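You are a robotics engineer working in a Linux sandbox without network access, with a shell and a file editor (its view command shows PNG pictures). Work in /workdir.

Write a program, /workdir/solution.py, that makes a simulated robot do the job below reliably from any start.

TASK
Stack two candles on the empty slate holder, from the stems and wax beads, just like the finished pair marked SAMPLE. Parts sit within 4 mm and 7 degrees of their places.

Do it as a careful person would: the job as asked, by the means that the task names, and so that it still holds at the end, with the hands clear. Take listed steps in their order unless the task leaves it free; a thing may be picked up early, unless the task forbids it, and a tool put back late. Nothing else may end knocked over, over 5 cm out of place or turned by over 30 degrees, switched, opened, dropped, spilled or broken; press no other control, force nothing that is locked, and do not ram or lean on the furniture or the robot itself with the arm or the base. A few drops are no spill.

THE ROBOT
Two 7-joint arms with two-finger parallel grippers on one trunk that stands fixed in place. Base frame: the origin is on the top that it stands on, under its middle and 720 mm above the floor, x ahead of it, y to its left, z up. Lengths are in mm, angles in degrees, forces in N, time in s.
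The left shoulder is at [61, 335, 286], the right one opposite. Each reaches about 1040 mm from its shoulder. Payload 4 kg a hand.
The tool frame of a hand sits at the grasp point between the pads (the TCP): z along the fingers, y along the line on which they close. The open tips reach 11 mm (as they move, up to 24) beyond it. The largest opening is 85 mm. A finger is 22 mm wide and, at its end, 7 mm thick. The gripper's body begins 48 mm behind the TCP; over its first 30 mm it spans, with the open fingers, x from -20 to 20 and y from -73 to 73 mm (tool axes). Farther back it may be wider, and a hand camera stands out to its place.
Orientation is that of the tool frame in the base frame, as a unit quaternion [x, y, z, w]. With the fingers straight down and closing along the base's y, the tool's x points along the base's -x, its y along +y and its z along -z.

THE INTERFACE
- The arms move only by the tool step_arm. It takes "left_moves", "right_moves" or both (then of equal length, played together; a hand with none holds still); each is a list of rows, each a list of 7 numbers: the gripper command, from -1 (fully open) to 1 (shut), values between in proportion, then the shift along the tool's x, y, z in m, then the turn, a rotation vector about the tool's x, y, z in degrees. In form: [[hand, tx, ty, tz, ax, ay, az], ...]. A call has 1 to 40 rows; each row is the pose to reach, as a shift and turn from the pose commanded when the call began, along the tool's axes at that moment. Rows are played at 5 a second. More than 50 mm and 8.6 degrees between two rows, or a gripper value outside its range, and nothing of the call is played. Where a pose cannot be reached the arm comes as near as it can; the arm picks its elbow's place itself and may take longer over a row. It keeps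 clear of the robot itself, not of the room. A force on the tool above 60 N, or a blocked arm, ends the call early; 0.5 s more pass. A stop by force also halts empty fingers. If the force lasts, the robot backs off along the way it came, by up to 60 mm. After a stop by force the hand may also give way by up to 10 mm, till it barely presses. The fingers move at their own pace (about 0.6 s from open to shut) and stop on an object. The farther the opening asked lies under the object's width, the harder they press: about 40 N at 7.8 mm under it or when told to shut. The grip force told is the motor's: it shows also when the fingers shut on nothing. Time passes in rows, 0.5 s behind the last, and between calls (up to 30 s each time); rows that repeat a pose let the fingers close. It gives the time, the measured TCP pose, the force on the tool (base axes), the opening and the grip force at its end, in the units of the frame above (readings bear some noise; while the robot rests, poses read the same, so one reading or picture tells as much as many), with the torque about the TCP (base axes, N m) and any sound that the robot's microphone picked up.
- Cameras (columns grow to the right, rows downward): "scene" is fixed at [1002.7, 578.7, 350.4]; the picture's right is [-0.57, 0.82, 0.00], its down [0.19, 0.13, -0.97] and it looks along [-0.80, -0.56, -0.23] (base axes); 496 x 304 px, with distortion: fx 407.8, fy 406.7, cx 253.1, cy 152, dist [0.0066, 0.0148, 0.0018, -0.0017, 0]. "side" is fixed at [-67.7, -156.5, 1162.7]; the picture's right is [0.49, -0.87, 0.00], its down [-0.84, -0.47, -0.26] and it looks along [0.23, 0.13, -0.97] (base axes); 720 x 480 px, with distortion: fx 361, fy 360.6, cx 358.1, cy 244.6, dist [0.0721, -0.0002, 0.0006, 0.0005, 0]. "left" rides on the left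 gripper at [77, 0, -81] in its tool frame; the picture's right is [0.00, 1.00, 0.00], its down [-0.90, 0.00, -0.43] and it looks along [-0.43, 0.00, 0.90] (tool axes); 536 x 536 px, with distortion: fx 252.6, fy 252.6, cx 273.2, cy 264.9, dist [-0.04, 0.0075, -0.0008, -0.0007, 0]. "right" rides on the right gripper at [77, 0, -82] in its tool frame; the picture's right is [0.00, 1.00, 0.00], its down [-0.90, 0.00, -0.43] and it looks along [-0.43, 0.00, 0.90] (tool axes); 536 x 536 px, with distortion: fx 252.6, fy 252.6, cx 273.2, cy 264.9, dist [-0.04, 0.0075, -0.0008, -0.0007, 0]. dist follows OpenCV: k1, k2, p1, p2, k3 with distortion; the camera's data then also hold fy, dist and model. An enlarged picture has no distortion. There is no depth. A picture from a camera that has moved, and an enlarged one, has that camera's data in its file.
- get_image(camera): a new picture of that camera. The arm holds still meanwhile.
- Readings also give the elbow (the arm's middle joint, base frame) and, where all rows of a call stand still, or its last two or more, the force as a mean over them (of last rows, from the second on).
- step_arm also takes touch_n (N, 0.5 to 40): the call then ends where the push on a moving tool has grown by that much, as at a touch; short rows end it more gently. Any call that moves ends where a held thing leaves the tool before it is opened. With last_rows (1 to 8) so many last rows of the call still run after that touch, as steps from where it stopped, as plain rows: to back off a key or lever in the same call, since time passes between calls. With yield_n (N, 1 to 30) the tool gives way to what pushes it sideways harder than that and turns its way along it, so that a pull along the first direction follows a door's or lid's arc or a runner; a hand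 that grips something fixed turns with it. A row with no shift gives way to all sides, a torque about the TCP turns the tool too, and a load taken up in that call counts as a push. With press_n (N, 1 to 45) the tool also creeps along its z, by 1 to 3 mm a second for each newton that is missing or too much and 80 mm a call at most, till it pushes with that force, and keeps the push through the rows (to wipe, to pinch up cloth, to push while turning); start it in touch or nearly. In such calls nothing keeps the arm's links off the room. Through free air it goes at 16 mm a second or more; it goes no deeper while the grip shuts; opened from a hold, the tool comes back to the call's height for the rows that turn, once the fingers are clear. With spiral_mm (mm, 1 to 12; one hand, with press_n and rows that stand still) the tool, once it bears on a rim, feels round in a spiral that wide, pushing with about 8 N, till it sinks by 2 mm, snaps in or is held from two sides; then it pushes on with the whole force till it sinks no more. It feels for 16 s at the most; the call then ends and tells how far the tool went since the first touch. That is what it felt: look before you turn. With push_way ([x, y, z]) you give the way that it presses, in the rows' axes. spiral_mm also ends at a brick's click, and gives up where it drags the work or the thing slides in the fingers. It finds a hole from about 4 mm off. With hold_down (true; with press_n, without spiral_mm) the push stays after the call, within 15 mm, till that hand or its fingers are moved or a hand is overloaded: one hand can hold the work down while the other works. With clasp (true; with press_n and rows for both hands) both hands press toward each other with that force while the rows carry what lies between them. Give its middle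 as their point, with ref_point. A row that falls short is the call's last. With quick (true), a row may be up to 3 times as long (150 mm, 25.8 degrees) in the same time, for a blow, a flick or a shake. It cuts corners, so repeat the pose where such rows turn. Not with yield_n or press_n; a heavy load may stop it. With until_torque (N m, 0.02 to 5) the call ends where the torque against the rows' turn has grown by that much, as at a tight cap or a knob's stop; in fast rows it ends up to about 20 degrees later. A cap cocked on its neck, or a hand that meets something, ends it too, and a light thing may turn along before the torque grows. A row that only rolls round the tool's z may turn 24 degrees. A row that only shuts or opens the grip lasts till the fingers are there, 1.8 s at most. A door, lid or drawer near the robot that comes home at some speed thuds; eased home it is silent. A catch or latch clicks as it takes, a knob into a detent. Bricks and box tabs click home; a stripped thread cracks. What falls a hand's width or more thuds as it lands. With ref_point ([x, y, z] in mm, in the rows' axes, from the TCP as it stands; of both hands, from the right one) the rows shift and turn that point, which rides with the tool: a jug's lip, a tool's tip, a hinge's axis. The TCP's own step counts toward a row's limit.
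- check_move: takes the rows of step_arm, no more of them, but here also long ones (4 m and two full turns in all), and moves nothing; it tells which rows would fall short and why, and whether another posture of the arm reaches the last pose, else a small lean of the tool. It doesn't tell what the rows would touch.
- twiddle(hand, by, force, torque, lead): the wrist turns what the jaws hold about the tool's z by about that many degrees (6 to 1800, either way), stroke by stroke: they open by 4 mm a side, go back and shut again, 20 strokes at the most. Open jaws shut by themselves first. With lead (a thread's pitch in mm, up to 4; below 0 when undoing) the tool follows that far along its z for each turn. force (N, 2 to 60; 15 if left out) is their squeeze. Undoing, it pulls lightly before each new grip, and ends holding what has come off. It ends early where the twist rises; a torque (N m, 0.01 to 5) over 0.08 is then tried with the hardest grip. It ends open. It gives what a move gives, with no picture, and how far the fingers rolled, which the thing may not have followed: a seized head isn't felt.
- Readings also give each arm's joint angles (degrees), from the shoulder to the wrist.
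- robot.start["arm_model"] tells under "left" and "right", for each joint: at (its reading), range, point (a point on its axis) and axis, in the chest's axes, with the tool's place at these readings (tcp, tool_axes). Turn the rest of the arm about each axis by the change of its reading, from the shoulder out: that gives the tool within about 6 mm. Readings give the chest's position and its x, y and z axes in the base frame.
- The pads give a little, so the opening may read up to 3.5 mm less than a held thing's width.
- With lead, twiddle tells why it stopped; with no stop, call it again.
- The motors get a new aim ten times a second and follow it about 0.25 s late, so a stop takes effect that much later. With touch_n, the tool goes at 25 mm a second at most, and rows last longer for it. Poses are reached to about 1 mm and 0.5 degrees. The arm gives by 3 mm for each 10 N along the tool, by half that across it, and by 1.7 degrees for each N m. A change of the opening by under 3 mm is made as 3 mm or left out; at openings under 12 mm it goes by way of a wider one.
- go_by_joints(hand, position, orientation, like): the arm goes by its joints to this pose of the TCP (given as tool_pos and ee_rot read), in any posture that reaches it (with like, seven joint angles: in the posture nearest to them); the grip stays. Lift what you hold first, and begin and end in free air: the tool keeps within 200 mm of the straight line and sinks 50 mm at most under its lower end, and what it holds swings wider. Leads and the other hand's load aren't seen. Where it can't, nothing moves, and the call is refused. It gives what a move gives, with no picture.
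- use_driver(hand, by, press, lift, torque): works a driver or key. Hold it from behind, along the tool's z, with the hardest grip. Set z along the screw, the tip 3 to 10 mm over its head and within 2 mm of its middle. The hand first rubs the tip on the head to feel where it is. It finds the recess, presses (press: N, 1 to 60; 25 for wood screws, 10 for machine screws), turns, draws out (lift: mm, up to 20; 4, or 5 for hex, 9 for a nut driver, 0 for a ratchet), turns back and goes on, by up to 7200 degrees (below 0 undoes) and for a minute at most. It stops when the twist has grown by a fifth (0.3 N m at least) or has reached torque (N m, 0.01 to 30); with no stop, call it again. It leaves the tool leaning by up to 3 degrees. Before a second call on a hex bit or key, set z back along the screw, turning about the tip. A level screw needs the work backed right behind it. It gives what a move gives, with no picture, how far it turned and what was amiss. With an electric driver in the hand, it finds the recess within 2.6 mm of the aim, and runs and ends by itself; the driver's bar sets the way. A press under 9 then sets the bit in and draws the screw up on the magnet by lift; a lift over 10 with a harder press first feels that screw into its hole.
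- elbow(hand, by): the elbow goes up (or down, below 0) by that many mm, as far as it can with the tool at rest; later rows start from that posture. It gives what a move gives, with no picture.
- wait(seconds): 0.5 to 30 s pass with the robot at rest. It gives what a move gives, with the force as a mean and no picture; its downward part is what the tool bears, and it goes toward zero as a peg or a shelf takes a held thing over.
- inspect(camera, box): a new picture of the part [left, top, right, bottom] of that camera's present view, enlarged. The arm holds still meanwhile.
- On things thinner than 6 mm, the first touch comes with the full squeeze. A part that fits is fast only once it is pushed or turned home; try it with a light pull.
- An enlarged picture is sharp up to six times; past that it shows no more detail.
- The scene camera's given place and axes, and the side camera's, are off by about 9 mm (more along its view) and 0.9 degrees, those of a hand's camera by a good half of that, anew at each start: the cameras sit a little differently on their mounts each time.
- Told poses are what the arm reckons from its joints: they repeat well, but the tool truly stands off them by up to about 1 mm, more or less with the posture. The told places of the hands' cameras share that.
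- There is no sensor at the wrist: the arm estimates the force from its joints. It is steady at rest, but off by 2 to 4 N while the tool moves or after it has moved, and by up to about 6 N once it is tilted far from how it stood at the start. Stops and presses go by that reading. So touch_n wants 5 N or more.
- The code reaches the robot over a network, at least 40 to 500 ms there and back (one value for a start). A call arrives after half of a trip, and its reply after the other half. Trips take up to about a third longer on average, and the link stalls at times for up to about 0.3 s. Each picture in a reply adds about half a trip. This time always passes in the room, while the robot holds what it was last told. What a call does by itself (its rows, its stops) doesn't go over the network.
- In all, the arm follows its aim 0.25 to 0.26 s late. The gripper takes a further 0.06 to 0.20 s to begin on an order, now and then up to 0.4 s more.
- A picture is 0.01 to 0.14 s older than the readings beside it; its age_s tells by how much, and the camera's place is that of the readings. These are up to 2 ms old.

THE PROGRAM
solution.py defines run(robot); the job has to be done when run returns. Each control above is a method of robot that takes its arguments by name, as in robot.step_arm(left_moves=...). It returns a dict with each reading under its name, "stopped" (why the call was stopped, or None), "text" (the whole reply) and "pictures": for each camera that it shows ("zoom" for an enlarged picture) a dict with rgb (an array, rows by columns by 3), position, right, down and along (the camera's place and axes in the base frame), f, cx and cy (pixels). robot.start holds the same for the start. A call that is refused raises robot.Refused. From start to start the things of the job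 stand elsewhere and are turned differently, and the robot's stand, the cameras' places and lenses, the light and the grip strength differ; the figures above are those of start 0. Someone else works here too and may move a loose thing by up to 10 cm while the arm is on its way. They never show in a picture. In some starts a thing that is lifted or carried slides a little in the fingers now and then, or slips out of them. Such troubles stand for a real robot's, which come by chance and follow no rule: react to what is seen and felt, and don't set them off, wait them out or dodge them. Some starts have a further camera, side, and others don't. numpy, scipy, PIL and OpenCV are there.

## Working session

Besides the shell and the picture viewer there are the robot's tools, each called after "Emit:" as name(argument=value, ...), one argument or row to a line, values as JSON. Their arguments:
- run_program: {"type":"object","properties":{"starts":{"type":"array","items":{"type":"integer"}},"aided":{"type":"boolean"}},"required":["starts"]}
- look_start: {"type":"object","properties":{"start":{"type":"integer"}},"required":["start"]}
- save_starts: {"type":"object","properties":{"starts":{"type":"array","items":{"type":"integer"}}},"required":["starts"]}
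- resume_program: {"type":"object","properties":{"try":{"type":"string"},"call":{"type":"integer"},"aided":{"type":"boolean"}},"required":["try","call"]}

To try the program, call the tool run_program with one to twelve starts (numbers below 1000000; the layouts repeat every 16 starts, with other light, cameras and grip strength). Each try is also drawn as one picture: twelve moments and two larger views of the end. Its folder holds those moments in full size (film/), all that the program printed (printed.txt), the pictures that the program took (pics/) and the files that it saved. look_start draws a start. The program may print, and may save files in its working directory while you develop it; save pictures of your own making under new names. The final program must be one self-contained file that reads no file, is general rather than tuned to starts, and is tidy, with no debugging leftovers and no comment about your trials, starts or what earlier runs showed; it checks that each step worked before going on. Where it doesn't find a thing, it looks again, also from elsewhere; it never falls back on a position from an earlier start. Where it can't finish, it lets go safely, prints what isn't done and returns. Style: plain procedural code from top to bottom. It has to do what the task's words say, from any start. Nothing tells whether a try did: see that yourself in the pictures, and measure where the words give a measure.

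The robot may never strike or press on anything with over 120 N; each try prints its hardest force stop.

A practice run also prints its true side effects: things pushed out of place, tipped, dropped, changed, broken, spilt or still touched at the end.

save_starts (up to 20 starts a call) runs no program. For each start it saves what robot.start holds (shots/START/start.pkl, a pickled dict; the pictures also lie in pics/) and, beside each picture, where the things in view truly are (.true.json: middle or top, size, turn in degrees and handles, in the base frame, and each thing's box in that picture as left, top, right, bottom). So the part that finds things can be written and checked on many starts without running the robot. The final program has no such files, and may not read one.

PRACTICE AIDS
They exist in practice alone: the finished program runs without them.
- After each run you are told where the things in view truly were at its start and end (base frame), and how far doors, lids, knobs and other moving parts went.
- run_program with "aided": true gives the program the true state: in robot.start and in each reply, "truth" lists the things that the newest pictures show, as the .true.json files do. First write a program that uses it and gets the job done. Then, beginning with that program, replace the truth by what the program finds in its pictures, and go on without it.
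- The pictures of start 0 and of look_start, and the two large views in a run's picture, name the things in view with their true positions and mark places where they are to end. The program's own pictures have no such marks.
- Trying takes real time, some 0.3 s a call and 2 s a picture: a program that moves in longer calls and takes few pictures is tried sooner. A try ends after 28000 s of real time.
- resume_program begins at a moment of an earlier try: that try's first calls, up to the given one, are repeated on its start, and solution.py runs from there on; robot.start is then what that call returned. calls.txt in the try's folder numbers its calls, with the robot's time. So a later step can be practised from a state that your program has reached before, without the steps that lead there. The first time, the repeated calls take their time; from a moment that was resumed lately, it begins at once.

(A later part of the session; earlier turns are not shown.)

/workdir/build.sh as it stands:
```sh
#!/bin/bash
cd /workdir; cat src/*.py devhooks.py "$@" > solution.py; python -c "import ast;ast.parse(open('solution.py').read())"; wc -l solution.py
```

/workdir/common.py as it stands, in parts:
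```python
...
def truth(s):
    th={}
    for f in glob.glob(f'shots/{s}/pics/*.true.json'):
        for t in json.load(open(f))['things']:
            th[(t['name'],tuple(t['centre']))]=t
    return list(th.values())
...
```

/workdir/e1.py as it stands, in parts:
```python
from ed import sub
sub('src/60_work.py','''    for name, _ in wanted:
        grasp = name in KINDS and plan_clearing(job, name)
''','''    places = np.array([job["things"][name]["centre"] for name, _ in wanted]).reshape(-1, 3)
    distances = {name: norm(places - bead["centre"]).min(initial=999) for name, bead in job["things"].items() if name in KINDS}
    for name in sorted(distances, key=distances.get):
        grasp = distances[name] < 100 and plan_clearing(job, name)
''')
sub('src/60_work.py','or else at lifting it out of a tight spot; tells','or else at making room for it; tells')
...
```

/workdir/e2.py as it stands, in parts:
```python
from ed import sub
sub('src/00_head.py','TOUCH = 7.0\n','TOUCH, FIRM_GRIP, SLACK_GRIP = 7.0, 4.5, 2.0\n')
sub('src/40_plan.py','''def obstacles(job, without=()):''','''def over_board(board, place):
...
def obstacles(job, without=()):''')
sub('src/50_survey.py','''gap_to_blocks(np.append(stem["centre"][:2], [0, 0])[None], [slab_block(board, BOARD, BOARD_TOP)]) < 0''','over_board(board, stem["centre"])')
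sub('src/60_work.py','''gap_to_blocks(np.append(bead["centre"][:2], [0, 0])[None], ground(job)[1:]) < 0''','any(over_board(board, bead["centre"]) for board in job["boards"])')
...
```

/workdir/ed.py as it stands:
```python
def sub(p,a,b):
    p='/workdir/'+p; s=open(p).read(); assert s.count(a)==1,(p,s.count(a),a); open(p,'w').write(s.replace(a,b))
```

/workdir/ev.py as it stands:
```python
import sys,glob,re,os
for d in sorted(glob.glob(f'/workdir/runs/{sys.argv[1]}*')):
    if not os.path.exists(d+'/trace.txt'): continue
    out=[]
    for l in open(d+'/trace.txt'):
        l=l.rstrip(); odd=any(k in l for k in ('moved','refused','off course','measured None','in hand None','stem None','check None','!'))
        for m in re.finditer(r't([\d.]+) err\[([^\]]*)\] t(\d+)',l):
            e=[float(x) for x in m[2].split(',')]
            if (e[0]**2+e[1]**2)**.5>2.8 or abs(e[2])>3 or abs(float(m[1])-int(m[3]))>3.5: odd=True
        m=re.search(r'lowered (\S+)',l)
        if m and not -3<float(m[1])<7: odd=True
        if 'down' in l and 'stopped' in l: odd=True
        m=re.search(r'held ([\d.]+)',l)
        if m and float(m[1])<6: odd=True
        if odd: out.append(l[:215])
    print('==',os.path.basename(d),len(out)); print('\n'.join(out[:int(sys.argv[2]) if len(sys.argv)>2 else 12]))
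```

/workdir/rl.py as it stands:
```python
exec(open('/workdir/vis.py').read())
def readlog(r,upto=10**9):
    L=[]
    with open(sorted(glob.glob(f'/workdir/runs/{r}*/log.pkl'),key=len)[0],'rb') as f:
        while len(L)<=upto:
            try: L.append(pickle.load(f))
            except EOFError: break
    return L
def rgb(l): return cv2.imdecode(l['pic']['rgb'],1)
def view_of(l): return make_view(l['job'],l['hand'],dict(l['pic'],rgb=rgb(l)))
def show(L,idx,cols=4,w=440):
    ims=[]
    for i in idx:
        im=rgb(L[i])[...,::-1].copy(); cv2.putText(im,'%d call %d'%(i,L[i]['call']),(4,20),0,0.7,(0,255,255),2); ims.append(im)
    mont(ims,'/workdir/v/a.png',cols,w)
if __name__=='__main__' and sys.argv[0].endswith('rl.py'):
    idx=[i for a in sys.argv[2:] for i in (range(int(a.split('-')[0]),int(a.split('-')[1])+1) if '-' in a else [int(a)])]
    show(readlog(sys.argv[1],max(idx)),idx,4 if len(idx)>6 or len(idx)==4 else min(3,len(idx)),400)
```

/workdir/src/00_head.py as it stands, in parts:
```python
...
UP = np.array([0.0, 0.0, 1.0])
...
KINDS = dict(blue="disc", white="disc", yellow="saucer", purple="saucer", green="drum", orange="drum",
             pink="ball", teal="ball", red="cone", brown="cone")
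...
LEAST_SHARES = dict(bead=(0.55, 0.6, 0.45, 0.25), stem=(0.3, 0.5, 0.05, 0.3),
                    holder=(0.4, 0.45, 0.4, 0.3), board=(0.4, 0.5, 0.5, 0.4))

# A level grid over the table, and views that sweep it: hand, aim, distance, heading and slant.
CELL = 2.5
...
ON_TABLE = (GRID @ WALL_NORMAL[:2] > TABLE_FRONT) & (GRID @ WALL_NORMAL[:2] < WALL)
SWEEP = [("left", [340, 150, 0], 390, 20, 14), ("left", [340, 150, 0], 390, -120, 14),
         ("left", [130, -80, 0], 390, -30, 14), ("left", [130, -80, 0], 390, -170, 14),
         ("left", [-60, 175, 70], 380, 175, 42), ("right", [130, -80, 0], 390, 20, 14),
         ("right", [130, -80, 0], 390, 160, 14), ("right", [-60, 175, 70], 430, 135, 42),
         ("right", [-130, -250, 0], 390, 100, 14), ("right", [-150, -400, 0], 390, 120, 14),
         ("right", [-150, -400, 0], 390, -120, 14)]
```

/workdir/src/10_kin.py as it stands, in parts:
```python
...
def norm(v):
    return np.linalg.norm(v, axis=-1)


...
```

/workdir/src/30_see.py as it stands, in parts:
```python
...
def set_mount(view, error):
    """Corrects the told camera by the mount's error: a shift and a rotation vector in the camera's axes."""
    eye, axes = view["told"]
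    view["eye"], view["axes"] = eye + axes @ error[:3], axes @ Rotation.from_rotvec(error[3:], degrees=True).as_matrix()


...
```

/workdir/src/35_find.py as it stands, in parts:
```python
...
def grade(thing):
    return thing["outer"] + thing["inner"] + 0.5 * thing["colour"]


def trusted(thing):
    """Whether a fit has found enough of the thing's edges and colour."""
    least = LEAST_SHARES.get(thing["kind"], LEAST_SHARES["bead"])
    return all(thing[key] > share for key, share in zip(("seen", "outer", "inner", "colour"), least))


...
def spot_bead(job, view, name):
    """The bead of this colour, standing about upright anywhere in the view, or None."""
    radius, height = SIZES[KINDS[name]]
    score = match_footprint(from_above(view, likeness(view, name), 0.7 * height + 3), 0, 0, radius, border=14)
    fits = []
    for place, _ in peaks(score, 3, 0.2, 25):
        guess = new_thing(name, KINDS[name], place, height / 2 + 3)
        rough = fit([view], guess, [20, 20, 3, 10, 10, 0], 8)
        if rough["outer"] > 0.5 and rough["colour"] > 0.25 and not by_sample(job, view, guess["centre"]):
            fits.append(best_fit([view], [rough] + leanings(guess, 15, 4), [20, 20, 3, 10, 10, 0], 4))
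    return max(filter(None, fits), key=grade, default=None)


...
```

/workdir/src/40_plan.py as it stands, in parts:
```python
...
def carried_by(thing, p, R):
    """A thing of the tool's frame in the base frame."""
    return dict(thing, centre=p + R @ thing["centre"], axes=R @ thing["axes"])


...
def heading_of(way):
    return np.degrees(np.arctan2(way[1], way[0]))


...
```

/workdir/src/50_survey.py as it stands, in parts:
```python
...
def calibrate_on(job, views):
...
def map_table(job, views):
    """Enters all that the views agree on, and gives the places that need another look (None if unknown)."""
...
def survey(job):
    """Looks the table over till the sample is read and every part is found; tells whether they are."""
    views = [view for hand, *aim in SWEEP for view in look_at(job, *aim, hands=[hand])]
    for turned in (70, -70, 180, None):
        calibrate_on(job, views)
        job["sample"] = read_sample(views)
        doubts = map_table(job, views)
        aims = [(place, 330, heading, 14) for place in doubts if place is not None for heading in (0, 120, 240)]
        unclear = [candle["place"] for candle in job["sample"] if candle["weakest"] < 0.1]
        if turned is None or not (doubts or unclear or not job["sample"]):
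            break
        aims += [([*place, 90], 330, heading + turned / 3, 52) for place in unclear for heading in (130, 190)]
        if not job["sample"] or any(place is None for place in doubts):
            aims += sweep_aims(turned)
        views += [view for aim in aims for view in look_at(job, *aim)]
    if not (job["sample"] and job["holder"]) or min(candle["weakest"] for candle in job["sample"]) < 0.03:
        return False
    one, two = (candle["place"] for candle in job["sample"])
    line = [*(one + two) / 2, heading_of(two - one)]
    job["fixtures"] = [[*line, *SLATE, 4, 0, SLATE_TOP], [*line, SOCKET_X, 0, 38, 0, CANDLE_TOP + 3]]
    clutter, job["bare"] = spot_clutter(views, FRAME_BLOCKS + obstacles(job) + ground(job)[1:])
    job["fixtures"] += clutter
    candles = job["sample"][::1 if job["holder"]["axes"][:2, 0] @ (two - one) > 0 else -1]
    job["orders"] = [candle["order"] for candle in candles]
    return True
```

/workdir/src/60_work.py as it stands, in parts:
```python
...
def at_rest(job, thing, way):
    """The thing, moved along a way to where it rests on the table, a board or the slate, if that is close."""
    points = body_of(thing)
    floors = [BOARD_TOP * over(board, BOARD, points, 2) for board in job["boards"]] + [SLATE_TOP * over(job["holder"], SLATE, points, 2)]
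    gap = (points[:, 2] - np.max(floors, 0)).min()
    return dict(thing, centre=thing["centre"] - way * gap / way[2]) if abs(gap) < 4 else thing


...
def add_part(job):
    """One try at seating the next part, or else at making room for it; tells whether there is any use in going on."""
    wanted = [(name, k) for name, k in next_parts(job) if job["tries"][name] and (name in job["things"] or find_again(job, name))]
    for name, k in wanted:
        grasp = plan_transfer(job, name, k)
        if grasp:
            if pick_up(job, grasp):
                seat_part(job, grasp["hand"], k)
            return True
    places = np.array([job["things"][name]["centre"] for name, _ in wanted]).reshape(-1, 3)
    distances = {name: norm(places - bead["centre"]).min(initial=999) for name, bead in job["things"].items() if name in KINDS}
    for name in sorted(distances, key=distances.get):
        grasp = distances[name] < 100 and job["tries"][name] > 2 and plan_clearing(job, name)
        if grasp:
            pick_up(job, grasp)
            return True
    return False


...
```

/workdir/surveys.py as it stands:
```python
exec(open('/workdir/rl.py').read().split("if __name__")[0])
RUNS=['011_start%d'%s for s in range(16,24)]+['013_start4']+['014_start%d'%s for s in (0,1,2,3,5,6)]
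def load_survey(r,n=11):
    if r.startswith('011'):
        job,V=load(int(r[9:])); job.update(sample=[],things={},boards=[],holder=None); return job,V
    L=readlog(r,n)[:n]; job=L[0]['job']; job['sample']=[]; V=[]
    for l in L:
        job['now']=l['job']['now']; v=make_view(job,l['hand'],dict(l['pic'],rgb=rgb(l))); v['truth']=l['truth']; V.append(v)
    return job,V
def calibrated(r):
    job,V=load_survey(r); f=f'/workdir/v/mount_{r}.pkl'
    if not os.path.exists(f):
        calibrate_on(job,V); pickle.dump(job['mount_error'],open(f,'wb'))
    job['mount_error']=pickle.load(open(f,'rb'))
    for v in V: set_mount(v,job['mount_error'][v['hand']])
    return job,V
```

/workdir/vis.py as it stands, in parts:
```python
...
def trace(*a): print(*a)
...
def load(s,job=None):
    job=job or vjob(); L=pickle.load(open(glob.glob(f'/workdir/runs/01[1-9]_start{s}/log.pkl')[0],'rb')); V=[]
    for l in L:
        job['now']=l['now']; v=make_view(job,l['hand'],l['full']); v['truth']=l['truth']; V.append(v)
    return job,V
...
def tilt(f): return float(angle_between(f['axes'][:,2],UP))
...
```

```bash
cd /workdir; python ev.py 041 14; tail -14 runs/041_start36/trace.txt | cut -c1-170; tail -12 runs/041_start36/calls.txt
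```

```text
== 041_start34 0

== 041_start35 1
[184|43|496] green has moved
== 041_start36 0

== 041_start37 2
[225|57|560] orange right 32 room 1.00 measured None
[248|64|604] ! examined <[155.0, 147.5, 15.0] t0.0 > <[155.1, 148.4, 11.0] t0.1 1.00/0.99/0.93/0.93>
== 041_start39 0

== 041_start41 2
[170|37|488] ! lost yellow [283.7, -38.8, 225.3] stopped (left hand): the held thing left the tool; the commanded pose is now the measured one
[194|44|551] ! examined <[202.5, -70.0, 15.0] t0.0 > <[203.0, -68.5, 24.0] t0.2 1.00/0.99/0.85/1.00>
[276|66|712] white left 32 room 1.00 measured <[318.4, 32.3, 12.7] t15.5 1.00/0.93/0.98/1.00>
[278|66|718]    down [-0.4, -0.1, 0.3] None
[280|66|722]    held 49.7 force 17.0 asked 46.0
[283|68|725]    in hand <[273.6, 10.9, 182.6] t0.3 0.78/0.95/1.00/1.00> socket [223.9, -0.3, 34.0] True drop 0.0
[283|68|725]    stem <[224.0, -0.3, 89.0] t0.5 1.00/0.88/0.35/0.99>
[285|68|735]    lowered -0.3 None
[288|69|739]    check <[223.9, -0.1, 83.9] t1.0 1.00/1.00/0.71/0.96>
[297|71|755] teal left 32 room 1.00 measured <[-190.6, -204.5, 14.0] t0.1 1.00/1.00/0.95/1.00>
[299|71|760]    down [-0.0, -0.2, -0.8] None
[301|71|765]    held 34.6 force 16.8 asked 32.0
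[310|73|777]    in hand <[269.2, -31.4, 189.2] t0.2 0.65/1.00/1.00/1.00> socket [223.3, 0.9, 34.0] True drop 0.0
[310|73|777]    stem <[224.6, -0.4, 89.0] t0.1 1.00/0.81/0.88/1.00>
[312|73|786]    lowered -0.2 None
[315|74|791]    check <[223.8, 1.3, 105.3] t1.9 1.00/1.00/0.75/0.77>
308 777.0 s go_by_joints
309 777.1 s get_image
310 777.9 s inspect
311 780.4 s step_arm
312 786.5 s step_arm
313 787.5 s step_arm
314 790.7 s step_arm
315 790.8 s get_image
316 793.7 s go_by_joints
317 795.9 s go_by_joints
318 798.1 s go_by_joints
319 798.2 s get_image
```

```bash
cd /workdir && cat > t24.py <<'EOF'
exec(open('/workdir/rl.py').read())
L=readlog('041_start36')
for i in (11,len(L)-1):
    job=L[i]['job']
    print(i,{n:(t['centre'].round(0).tolist(),round(tilt(t))) for n,t in job['things'].items()})
print(np.round(job['fixtures'])); print([ (b['centre'],heading_of(b['axes'][:,0]),[carried_by(k,b['centre'],b['axes'])['centre'] for k in b['blocks']]) for b in job['boards']]); print(job['tries'],job['holder']['stacks'])
show(L,[0,1,8,9,10,11],3,520)
EOF
python t24.py; cat feas.py
```

```text
11 {'blue': ([475.0, 237.0, 7.0], 2), 'white': ([318.0, 33.0, 14.0], 12), 'yellow': ([32.0, -96.0, 15.0], 1), 'purple': ([93.0, -210.0, 11.0], 18), 'green': ([277.0, 279.0, 12.0], 3), 'orange': ([209.0, 148.0, 17.0], 3), 'pink': ([-14.0, -228.0, 18.0], 0), 'teal': ([-192.0, -204.0, 12.0], 2), 'red': ([-73.0, -317.0, 16.0], 0), 'brown': ([-464.0, -342.0, 15.0], 25), 'first stem': ([-110.0, -233.0, 79.0], 0), 'second stem': ([367.0, 247.0, 79.0], 1)}
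73 {'red': ([-73.0, -317.0, 16.0], 0), 'brown': ([-464.0, -342.0, 15.0], 24)}
[[ -61.  176.   65.  100.   42.    4.    0.   14.]
 [ -61.  176.   65.   58.    0.   38.    0.  165.]
 [-503. -499.   45.   65.   45.    5.    0.   80.]
 [-334. -402.   44.   88.   22.    5.    0.   80.]
 [-421. -317.   45.   90.   63.    5.    0.   80.]]
[(array([336.18, 160.88,  -0.  ]), np.float64(43.288295065123854), [array([366.79, 246.16,  -1.22])]), (array([ -20.87, -203.12,   -0.  ]), np.float64(44.84849741789466), [array([-108.6 , -231.41,    2.57])])]
{'first stem': 6, 'second stem': 6, 'blue': 6, 'white': 6, 'yellow': 6, 'purple': 6, 'green': 6, 'orange': 6, 'pink': 6, 'teal': 6, 'red': 7, 'brown': 7} [['first stem', 'blue', 'pink', 'yellow', 'green'], ['second stem', 'purple', 'orange', 'white', 'teal']]
exec(open('/workdir/vis.py').read())
ORDER=[['blue','pink','yellow','green','red'],['purple','orange','white','teal','brown']]
class Rob: pass
def world(s):
    r=Rob(); r.start=start(s); job=new_job(r); T=truth(s); job['fixtures']=[[-80,130,60,58,0,60,0,165]]; job['bare']=ON_TABLE&(GRID@[.707,.707]<430)&(GRID@[.707,.707]>-520)
    for t in T:
        n=t['name']; c=np.array(t['centre'],float)
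        if n=='slate holder': job['holder']=new_thing('holder','holder',c,0,turn(UP,t['yaw']),stacks=[[],[]])
        elif n=='wax stem':
            job['things'][STEMS[int(c[0]>0)]]=new_thing(STEMS[int(c[0]>0)],'stem',c,79,hidden=24)
            if c[0]<0: job['boards'].append(new_thing('board','board',c+[88,28,0],0,turn(UP,45.),blocks=[new_thing('b','b',[-82,42.4],0)]))
        elif n=='right bead board': job['boards'].append(new_thing('board','board',c,0,turn(UP,t['yaw']),blocks=[new_thing('b','b',[82,42.4],0)]))
    for t in T:
        n=t['name']; c=np.array(t['centre'],float)
        if n.endswith('wax bead'):
            a=UP.copy()
            if t['tilt']>1:
                b=min(job['boards'],key=lambda b:norm(c-b['centre'])); l=b['axes'].T@(c-b['centre']); e=abs(l[:2])-[117.5,77.5]; o=np.zeros(3); k=e.argmax(); o[k]=np.sign(l[k])
                a=unit(UP+b['axes']@o*np.tan(np.radians(t['tilt'])))
            job['things'][n.split()[0]]=new_thing(n.split()[0],KINDS[n.split()[0]],c,c[2],frame_of(a))
    job['orders']=ORDER[::1 if job['holder']['axes'][:2,0]@[.5,.85]>0 else -1]
    job['now']=dict(job['now'])
    for h in HANDS: job['now'][h+'_joint angles']=parked(job,h)
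    return job
if __name__=='__main__':
  for s in map(int,sys.argv[1:]):
    job=world(s); t0=time.time(); out=''
    while next_parts(job):
        for i,(n,k) in enumerate(next_parts(job)):
            g=plan_transfer(job,n,k)
            if g: break
        else: out+=' STUCK %s'%next_parts(job); break
        pl=plan_seating(job,g['hand'],g['held'],k,g['posture'])
        out+=' %s%s:%s%d'%('!'*i,n[:3],g['hand'][0],g['lean'])+('(%.1f,%.1f)'%(g['room'],pl['room']) if min(g['room'],pl['room'])<0.7 else '')+('d%d'%pl['drop'] if pl['drop'] else '')
        job['holder']['stacks'][k].append(n); job['things'].pop(n); job['now'][g['hand']+'_joint angles']=pl['posture']; job['now'][other(g['hand'])+'_joint angles']=parked(job,other(g['hand']))
    print(s,out,'t',round(time.time()-t0))
```

View /workdir/v/a.png

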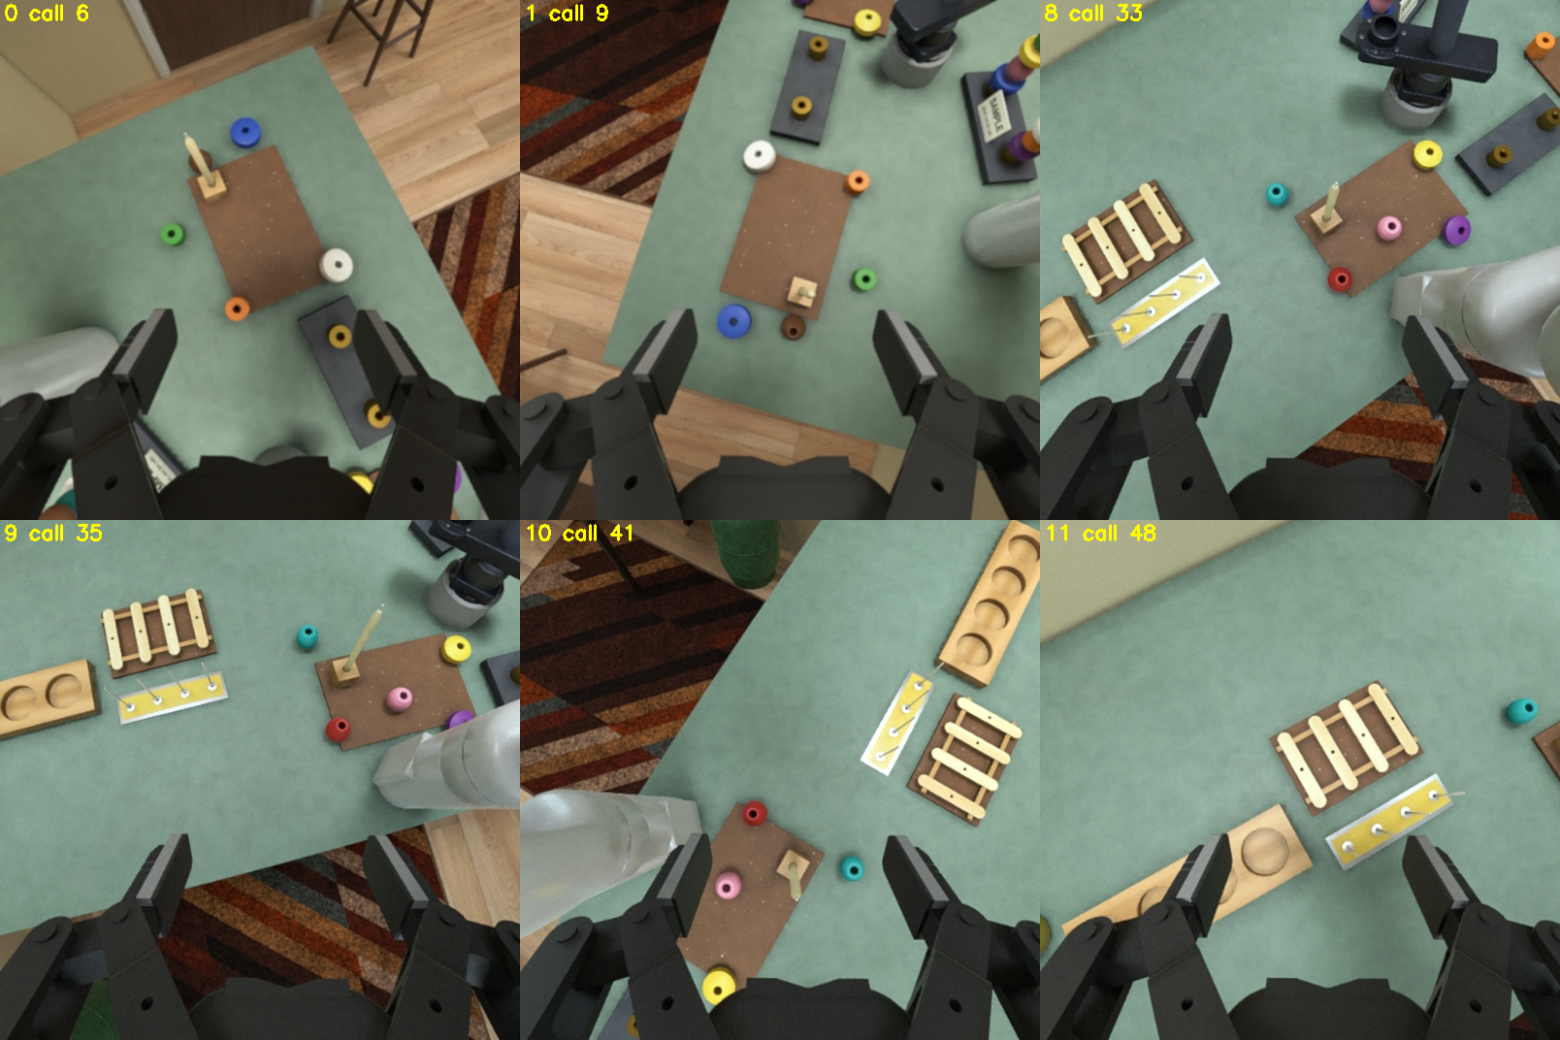

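```bash
cd /workdir && cat common.py | head -20; cat > t25.py <<'EOF'
exec(open('/workdir/surveys.py').read())
out=[]
for r in sys.argv[2:]:
    s=int(r.split('start')[1]); T={t['name'].split()[0]:np.array(t['centre']) for t in truth(s%16) if 'bead' in t['name'] and 'board' not in t['name']}
    L=readlog(r,16); n=max(i for i,l in enumerate(L) if not l['job']['orders'])+1
    job,V=load_survey(r,n); last=L[min(n,len(L)-1)]['job']; job['mount_error']=last['mount_error']; job['sample']=last['sample']
    for i,v in enumerate(V):
        set_mount(v,job['mount_error'][v['hand']])
        for name in KINDS:
            f=spot_bead(job,v,name)
            if f and name in T: out.append((r,i,name,norm((f['centre']-T[name])[:2]),f['centre'],tilt(f),f['seen'],f['outer'],f['inner'],f['colour'],norm(f['centre']-v['eye'])))
pickle.dump(out,open('v/spots%s.pkl'%sys.argv[1],'wb'))
EOF
export OMP_NUM_THREADS=1; (python t25.py a 041_start3{4,5,6,7,9} 041_start41 040_start3{1,2,3,8} 040_start40 &  python t25.py b 028_start2{4,5,6,7,8,9} 039_start{5,12,14} 038_start2; wait)
python - <<'EOF'
import pickle,numpy as np
O=pickle.load(open('v/spotsa.pkl','rb'))+pickle.load(open('v/spotsb.pkl','rb'))
tr=np.array([o[5:] for o in O if o[3]<15]); g=tr[:,2]+tr[:,3]+tr[:,4]/2
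print(len(tr)); print(np.percentile(np.column_stack([tr,g]),[0.5,2,5,10,25,50],axis=0).round(2))
for o in O:
    if o[3]>=15: print(o[0],o[1],o[2],o[4].round(),np.round(o[5:],2),round(o[7]+o[8]+o[9]/2,2))
EOF
```

```text
import json,glob,pickle,numpy as np,cv2
def truth(s):
    th={}
    for f in glob.glob(f'shots/{s}/pics/*.true.json'):
        for t in json.load(open(f))['things']:
            th[(t['name'],tuple(t['centre']))]=t
    return list(th.values())
def start(s): return pickle.load(open(f'shots/{s}/start.pkl','rb'))
1269
[[1.8000e-01 5.6000e-01 6.5000e-01 5.8000e-01 4.4000e-01 3.3741e+02
  1.7700e+00]
 [2.8000e-01 6.3000e-01 6.7000e-01 8.2000e-01 6.1000e-01 3.5870e+02
  2.0800e+00]
 [5.3000e-01 7.5000e-01 7.4000e-01 1.0000e+00 7.6000e-01 3.6664e+02
  2.1800e+00]
 [7.7000e-01 1.0000e+00 8.1000e-01 1.0000e+00 8.4000e-01 3.7416e+02
  2.2400e+00]
 [1.5600e+00 1.0000e+00 9.0000e-01 1.0000e+00 9.5000e-01 3.9019e+02
  2.3600e+00]
 [3.1400e+00 1.0000e+00 9.7000e-01 1.0000e+00 1.0000e+00 4.2763e+02
  2.4400e+00]]
041_start34 4 brown [-175. -300.   15.] [1.5370e+01 7.2000e-01 6.2000e-01 8.0000e-01 7.1000e-01 6.7752e+02] 1.77
041_start34 7 white [-99. 125.  11.] [ 27.17   1.     0.68   0.89   0.58 489.99] 1.86
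041_start34 9 brown [-497. -380.   15.] [1.6690e+01 1.0000e+00 6.1000e-01 8.6000e-01 3.9000e-01 5.5609e+02] 1.66
041_start35 7 white [-105.   79.   11.] [ 30.28   1.     0.68   0.93   0.89 463.58] 2.06
041_start36 4 brown [ -94. -223.   15.] [ 34.76   1.     0.64   0.64   0.78 580.02] 1.67
041_start36 7 white [-46. 167.  11.] [ 20.32   1.     0.62   0.89   0.82 468.04] 1.93
041_start36 10 brown [  27. -482.   14.] [ 27.04   1.     0.61   0.61   0.59 429.2 ] 1.51
041_start37 4 white [-131.   69.   10.] [ 10.87   1.     0.69   0.82   0.83 489.2 ] 1.93
041_start37 7 white [-124.   99.   11.] [ 17.22   1.     0.71   0.93   0.82 477.8 ] 2.05
041_start39 4 white [-95. 153.  10.] [ 22.27   1.     0.69   0.93   0.91 449.38] 2.08
041_start39 7 white [-88. 159.  10.] [ 34.62   1.     0.68   0.93   0.83 489.58] 2.03
041_start39 10 yellow [-437. -507.   12.] [ 17.79   1.     0.61   0.61   0.83 525.13] 1.63
041_start41 4 white [-126.  167.   10.] [ 20.5    1.     0.65   0.86   0.81 468.36] 1.91
041_start41 4 brown [-104. -230.   15.] [ 10.23   1.     0.65   0.68   0.68 591.83] 1.67
040_start31 4 brown [-428. -350.   16.] [1.4120e+01 1.0000e+00 8.1000e-01 8.1000e-01 6.5000e-01 8.6804e+02] 1.94
040_start32 7 white [-52. 563.  11.] [2.2280e+01 1.0000e+00 6.2000e-01 4.6000e-01 8.4000e-01 7.3874e+02] 1.51
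040_start32 8 brown [-463. -341.   16.] [7.4600e+00 1.0000e+00 6.2000e-01 5.0000e-01 3.4000e-01 5.1306e+02] 1.3
040_start33 4 white [-115.  125.   11.] [ 15.24   1.     0.76   0.86   0.8  470.35] 2.02
040_start33 4 brown [-169. -287.   16.] [2.4360e+01 1.0000e+00 6.2000e-01 6.2000e-01 7.7000e-01 6.6995e+02] 1.64
040_start33 7 white [-110.  158.   11.] [ 24.96   1.     0.67   0.96   0.91 481.89] 2.08
040_start33 9 brown [-174. -306.   14.] [2.2990e+01 1.0000e+00 6.5000e-01 6.4000e-01 3.9000e-01 4.0386e+02] 1.49
040_start38 7 white [-103.  103.   11.] [ 30.62   1.     0.67   0.79   0.66 461.59] 1.78
040_start40 4 white [-57.  99.  12.] [ 20.66   1.     0.67   0.57   0.62 425.5 ] 1.55
040_start40 4 yellow [-278. -345.   13.] [1.3920e+01 1.0000e+00 6.7000e-01 6.7000e-01 9.2000e-01 7.6266e+02] 1.79
040_start40 4 brown [-359. -283.   15.] [1.6580e+01 1.0000e+00 7.1000e-01 7.1000e-01 4.1000e-01 7.7777e+02] 1.62
040_start40 7 white [-52. 110.  11.] [ 23.4    1.     0.69   0.89   0.75 445.69] 1.96
028_start24 3 white [-57. 114.  12.] [ 11.85   1.     0.61   0.86   0.68 499.75] 1.81
028_start24 4 white [-58.  98.  10.] [ 25.49   1.     0.69   0.75   0.68 435.24] 1.78
028_start24 4 brown [-389. -311.   16.] [1.2050e+01 1.0000e+00 8.3000e-01 8.3000e-01 5.7000e-01 8.2533e+02] 1.95
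028_start24 7 white [-52. 112.  10.] [ 22.37   1.     0.78   0.79   0.66 448.65] 1.9
028_start24 9 brown [-422. -311.   16.] [1.3450e+01 1.0000e+00 6.5000e-01 4.6000e-01 3.5000e-01 5.1389e+02] 1.29
028_start25 4 white [-127.  166.   11.] [ 18.66   1.     0.76   0.86   0.82 468.46] 2.03
028_start25 4 brown [-320. -263.   15.] [2.4230e+01 1.0000e+00 7.6000e-01 7.6000e-01 3.3000e-01 7.4165e+02] 1.69
028_start25 7 white [-137.  170.   11.] [ 17.15   1.     0.65   0.86   0.96 512.73] 1.99
028_start25 9 brown [-109. -242.   17.] [ 31.58   1.     0.61   0.61   0.44 434.41] 1.44
028_start26 4 brown [ -92. -222.   15.] [ 32.15   1.     0.67   0.67   0.73 583.81] 1.7
028_start26 6 white [-49. 181.   9.] [ 11.86   1.     0.62   1.     0.89 542.45] 2.07
028_start26 7 white [-42. 174.  10.] [ 14.67   1.     0.71   0.93   0.8  469.14] 2.04
028_start27 8 white [-154.   94.   11.] [ 11.54   1.     0.68   0.96   0.88 569.7 ] 2.08
028_start28 4 white [-279.  -35.    8.] [ 37.61   1.     0.71   1.     0.84 613.24] 2.13
028_start29 4 white [-187.   97.   11.] [ 22.31   1.     0.62   0.64   0.68 508.58] 1.61
028_start29 4 brown [-174. -302.   15.] [1.1620e+01 7.1000e-01 6.3000e-01 7.2000e-01 7.2000e-01 6.7247e+02] 1.71
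028_start29 7 white [-165.  101.   10.] [ 18.55   1.     0.68   0.86   0.82 502.6 ] 1.95
028_start29 8 white [-147.  121.   12.] [ 12.83   0.72   0.65   0.96   0.87 590.46] 2.06
028_start29 9 brown [-172. -307.   16.] [1.7050e+01 1.0000e+00 6.1000e-01 6.4000e-01 3.1000e-01 4.0452e+02] 1.41
039_start5 4 blue [-143.   16.   12.] [2.5820e+01 1.0000e+00 6.5000e-01 7.1000e-01 3.3000e-01 5.0673e+02] 1.53
039_start5 4 white [-136.   68.   10.] [ 16.08   1.     0.71   0.89   0.91 491.62] 2.06
039_start5 7 white [-127.  103.   10.] [ 22.86   1.     0.69   0.89   0.9  477.48] 2.04
039_start12 4 white [-264.  -25.   12.] [ 19.32   1.     0.68   0.96   0.98 597.91] 2.14
039_start12 7 white [-264.  -19.    9.] [ 15.1    1.     0.68   0.86   0.98 558.9 ] 2.03
039_start14 4 brown [-465. -386.   16.] [2.1260e+01 1.0000e+00 6.2000e-01 6.2000e-01 3.4000e-01 9.1617e+02] 1.42
039_start14 7 white [-245.  -61.   10.] [1.1690e+01 1.0000e+00 6.1000e-01 5.4000e-01 7.1000e-01 5.4858e+02] 1.5
039_start14 9 brown [-515. -498.   16.] [3.1800e+01 1.0000e+00 6.5000e-01 8.2000e-01 2.8000e-01 5.5356e+02] 1.61
038_start2 3 teal [-234. -221.   17.] [3.533e+01 6.700e-01 6.000e-01 6.800e-01 5.900e-01 5.972e+02] 1.58
038_start2 4 brown [-164. -291.   16.] [ 29.19   0.9    0.71   0.71   0.76 662.07] 1.8
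038_start2 9 brown [-493. -380.   17.] [2.3230e+01 1.0000e+00 6.1000e-01 5.7000e-01 3.8000e-01 5.4005e+02] 1.37
```

```bash
cd /workdir && python - <<'EOF'
import pickle,numpy as np,collections
O=pickle.load(open('v/spotsa.pkl','rb'))+pickle.load(open('v/spotsb.pkl','rb'))
C=collections.defaultdict(list)
for o in O:
    if o[3]<15: C[o[0],o[2]].append(round(float(o[7]+o[8]+o[9]/2),2))
for k,v in C.items():
    if sum(x>2.0 for x in v)<2 or sorted(v)[-2]<2.2: print(k,v)
EOF
grep -n "green\|orange" runs/040_start40/trace.txt runs/041_start37/trace.txt | cut -c1-170; python - <<'EOF'
exec(open('/workdir/rl.py').read().split("if __name__")[0])
A=readlog('040_start40',60); B=readlog('041_start37',66)
show([A[50],A[51],A[60],A[43],B[55],B[56],B[65],A[44]],range(8),4,400)
EOF
```

```text
('041_start36', 'brown') [2.35]
('040_start40', 'brown') [1.9, 2.11, 1.98, 2.29]
('028_start24', 'brown') [1.9, 1.81, 1.89, 2.37]
('028_start28', 'teal') [2.18, 2.46, 2.19]
runs/040_start40/trace.txt:42:[228|52|647] green right 32 room 1.00 measured None
runs/040_start40/trace.txt:44:[256|61|719] green right 32 room 1.00 measured <[192.4, 89.8, 11.0] t0.1 1.00/1.00/1.00/0.72>
runs/040_start40/trace.txt:65:[320|76|868] orange left 32 room 1.00 measured <[202.9, 215.2, 11.0] t0.2 1.00/1.00/0.86/0.83>
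runs/041_start37/trace.txt:39:[159|42|410] green right 32 room 1.00 measured <[112.0, 96.3, 11.0] t0.1 1.00/1.00/1.00/1.00>
runs/041_start37/trace.txt:60:[225|57|560] orange right 32 room 1.00 measured None
runs/041_start37/trace.txt:62:[252|66|608] orange left 32 room 1.00 measured <[155.4, 149.2, 11.0] t0.1 1.00/1.00/1.00/0.48>
```

View /workdir/v/a.png

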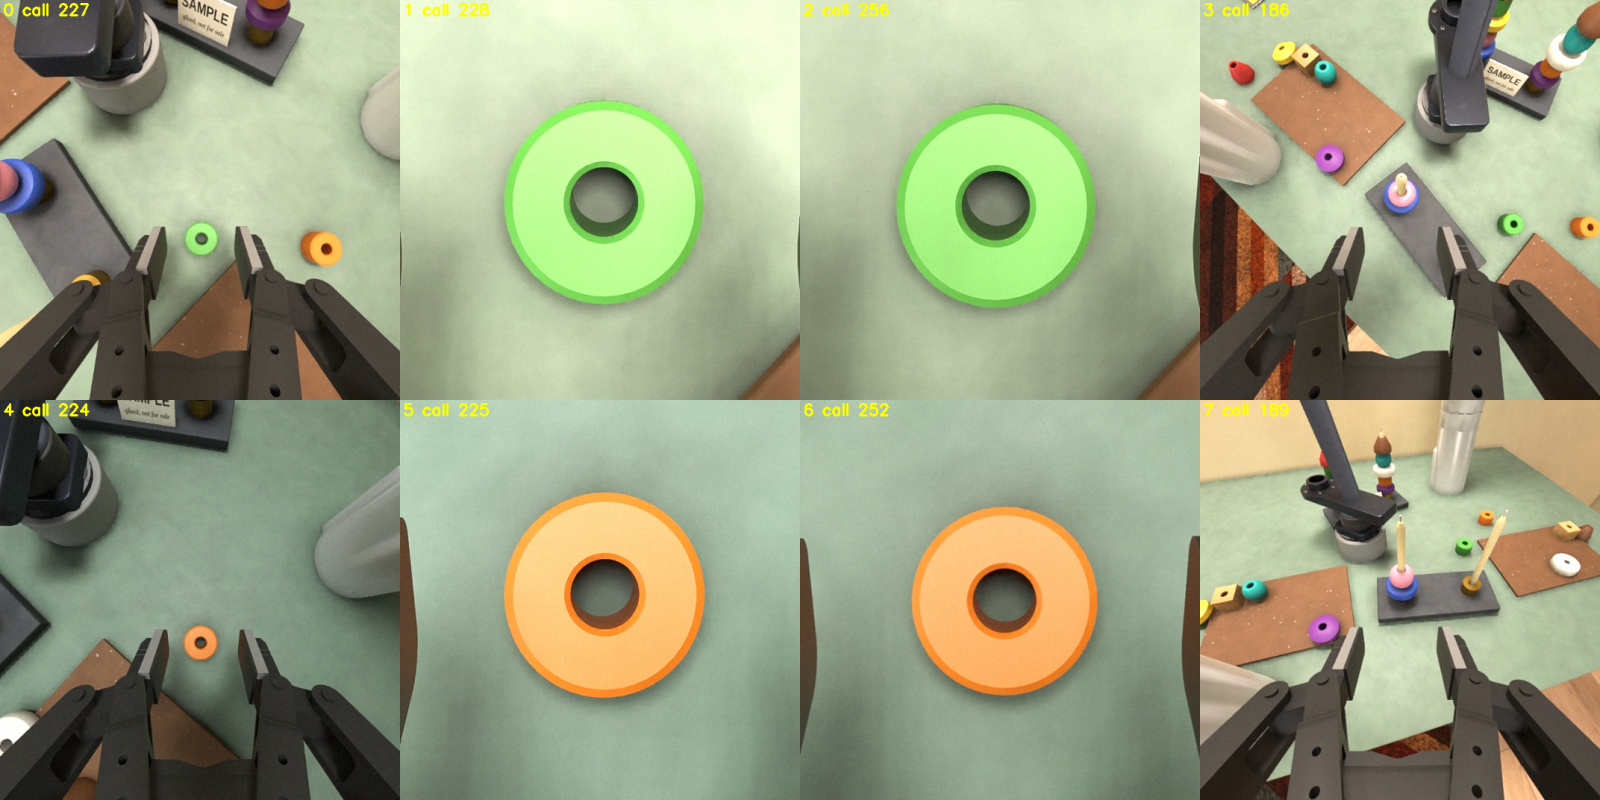

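```bash
cd /workdir && python - <<'EOF'
from ed import sub
F='src/35_find.py'
sub(F,'''    """Whether a fit has found enough of the thing's edges and colour."""
    least = LEAST_SHARES.get(thing["kind"], LEAST_SHARES["bead"])
    return all(thing[key] > share for key, share in zip(("seen", "outer", "inner", "colour"), least))
''','''    """Whether a fit has found enough of the thing's edges and colour; nearly all edges will do where glare hides the colour."""
    seen, outer, inner, colour = LEAST_SHARES.get(thing["kind"], LEAST_SHARES["bead"])
    coloured = thing["colour"] > colour or min(thing["outer"], thing["inner"]) > 0.88
    return thing["seen"] > seen and thing["outer"] > outer and thing["inner"] > inner and coloured
''')
sub(F,'''    return max(filter(None, fits), key=grade, default=None)
''','''    return max((bead for bead in fits if bead and grade(bead) > SURE_GRADE), key=grade, default=None)
''')
sub('src/00_head.py','''board=(0.4, 0.5, 0.5, 0.4))
''','''board=(0.4, 0.5, 0.5, 0.4))
SURE_GRADE = 2.0
''')
sub('src/50_survey.py','''    clutter, job["bare"] =''','''    job["things"] = {name: at_rest(job, thing, UP) for name, thing in job["things"].items()}
    clutter, job["bare"] =''')
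sub('src/60_work.py','''    places = np.array([job["things"][name]["centre"] for name, _ in wanted]).reshape(-1, 3)
''','''    for name, _ in wanted:
        if name in KINDS and not job["things"][name].get("examined"):
            trace("! no grasp", name, job["things"][name])
            job["lost"][name] = job["things"].pop(name)["centre"]
            return True
    places = np.array([job["things"][name]["centre"] for name, _ in wanted]).reshape(-1, 3)
''')
sub('src/60_work.py','''"""One try at seating the next part, or else at making room for it; tells whether there is any use in going on."""''','''"""One try at seating the next part, else at seeing it better or making room for it; tells whether going on is of use."""''')
EOF
cat > t26.py <<'EOF'
exec(open('/workdir/surveys.py').read())
for r in sys.argv[1:]:
    s=int(r.split('start')[1]); T={t['name'].split()[0]:t for t in truth(s%16) if 'bead' in t['name'] and 'board' not in t['name']}
    L=readlog(r,16); n=max(i for i,l in enumerate(L) if not l['job']['sample'])+1
    job,V=load_survey(r,n); calibrate_on(job,V); job['sample']=L[n]['job']['sample']; d=map_table(job,V)
    out=[]
    for name,t in T.items():
        if name not in job['things']: out.append(name+' MISSING'); continue
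        a=job['things'][name]; b=at_rest(job,a,UP); e=b['centre']-t['centre']
        if abs(e[2])>1.3 or norm(e[:2])>3.5 or abs(tilt(a)-t['tilt'])>6: out.append('%s %s (z was %.1f) t%d/%d'%(name,e.round(1),a['centre'][2]-t['centre'][2],tilt(a),t['tilt']))
    print(r,n,'doubts',[x if x is None else x.round() for x in d],'|',*out)
EOF
export OMP_NUM_THREADS=1; (python t26.py 041_start3{4,5,6,7,9} 041_start41 040_start3{1,2,3,8} 040_start40 > v/o1 &  python t26.py 028_start2{4,5,6,7,8,9} 039_start{5,12,14} 038_start2 > v/o2; wait); cat v/o1 v/o2
```

```text
041_start34 11 doubts [] |
041_start35 11 doubts [] |
041_start36 11 doubts [array([404., 289.,  15.])] |
041_start37 11 doubts [] |
041_start39 11 doubts [] |
041_start41 11 doubts [] |
040_start31 11 doubts [] |
040_start32 11 doubts [] |
040_start33 11 doubts [] | white [-0.5  0.6 -1.7] (z was -1.0) t11/13
040_start38 11 doubts [] |
040_start40 11 doubts [array([541., 206.,   8.]), None] | brown MISSING
028_start24 11 doubts [array([542., 205.,   8.]), None] | brown MISSING
028_start25 11 doubts [] |
028_start26 11 doubts [] |
028_start27 11 doubts [] |
028_start28 11 doubts [] |
028_start29 11 doubts [] |
039_start5 11 doubts [] |
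039_start12 11 doubts [] |
039_start14 11 doubts [] |
038_start2 11 doubts [] |
```

```bash
cd /workdir && python - <<'EOF'
from ed import sub
sub('src/00_head.py','''SWEEP = [("left", [340, 150, 0], 390, 20, 14), ("left", [340, 150, 0], 390, -120, 14),
         ("left", [130, -80, 0], 390, -30, 14), ("left", [130, -80, 0], 390, -170, 14),
         ("left", [-60, 175, 70], 380, 175, 42), ("right", [130, -80, 0], 390, 20, 14),
         ("right", [130, -80, 0], 390, 160, 14), ("right", [-60, 175, 70], 430, 135, 42),
         ("right", [-130, -250, 0], 390, 100, 14), ("right", [-150, -400, 0], 390, 120, 14),
         ("right", [-150, -400, 0], 390, -120, 14)]
''','''SWEEP = [("left", [340, 150, 0], 390, 20, 14), ("left", [450, 200, 0], 390, -60, 14),
         ("left", [340, 150, 0], 390, -120, 14), ("left", [130, -80, 0], 390, -30, 14),
         ("left", [130, -80, 0], 390, -170, 14), ("left", [-60, 175, 70], 380, 175, 42),
         ("right", [130, -80, 0], 390, 20, 14), ("right", [130, -80, 0], 390, 160, 14),
         ("right", [-60, 175, 70], 430, 135, 42), ("right", [-130, -250, 0], 390, 100, 14),
         ("right", [-150, -400, 0], 390, 120, 14), ("right", [-150, -400, 0], 390, -120, 14)]
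''')
EOF
./build.sh
```

```text
1839 solution.py
```

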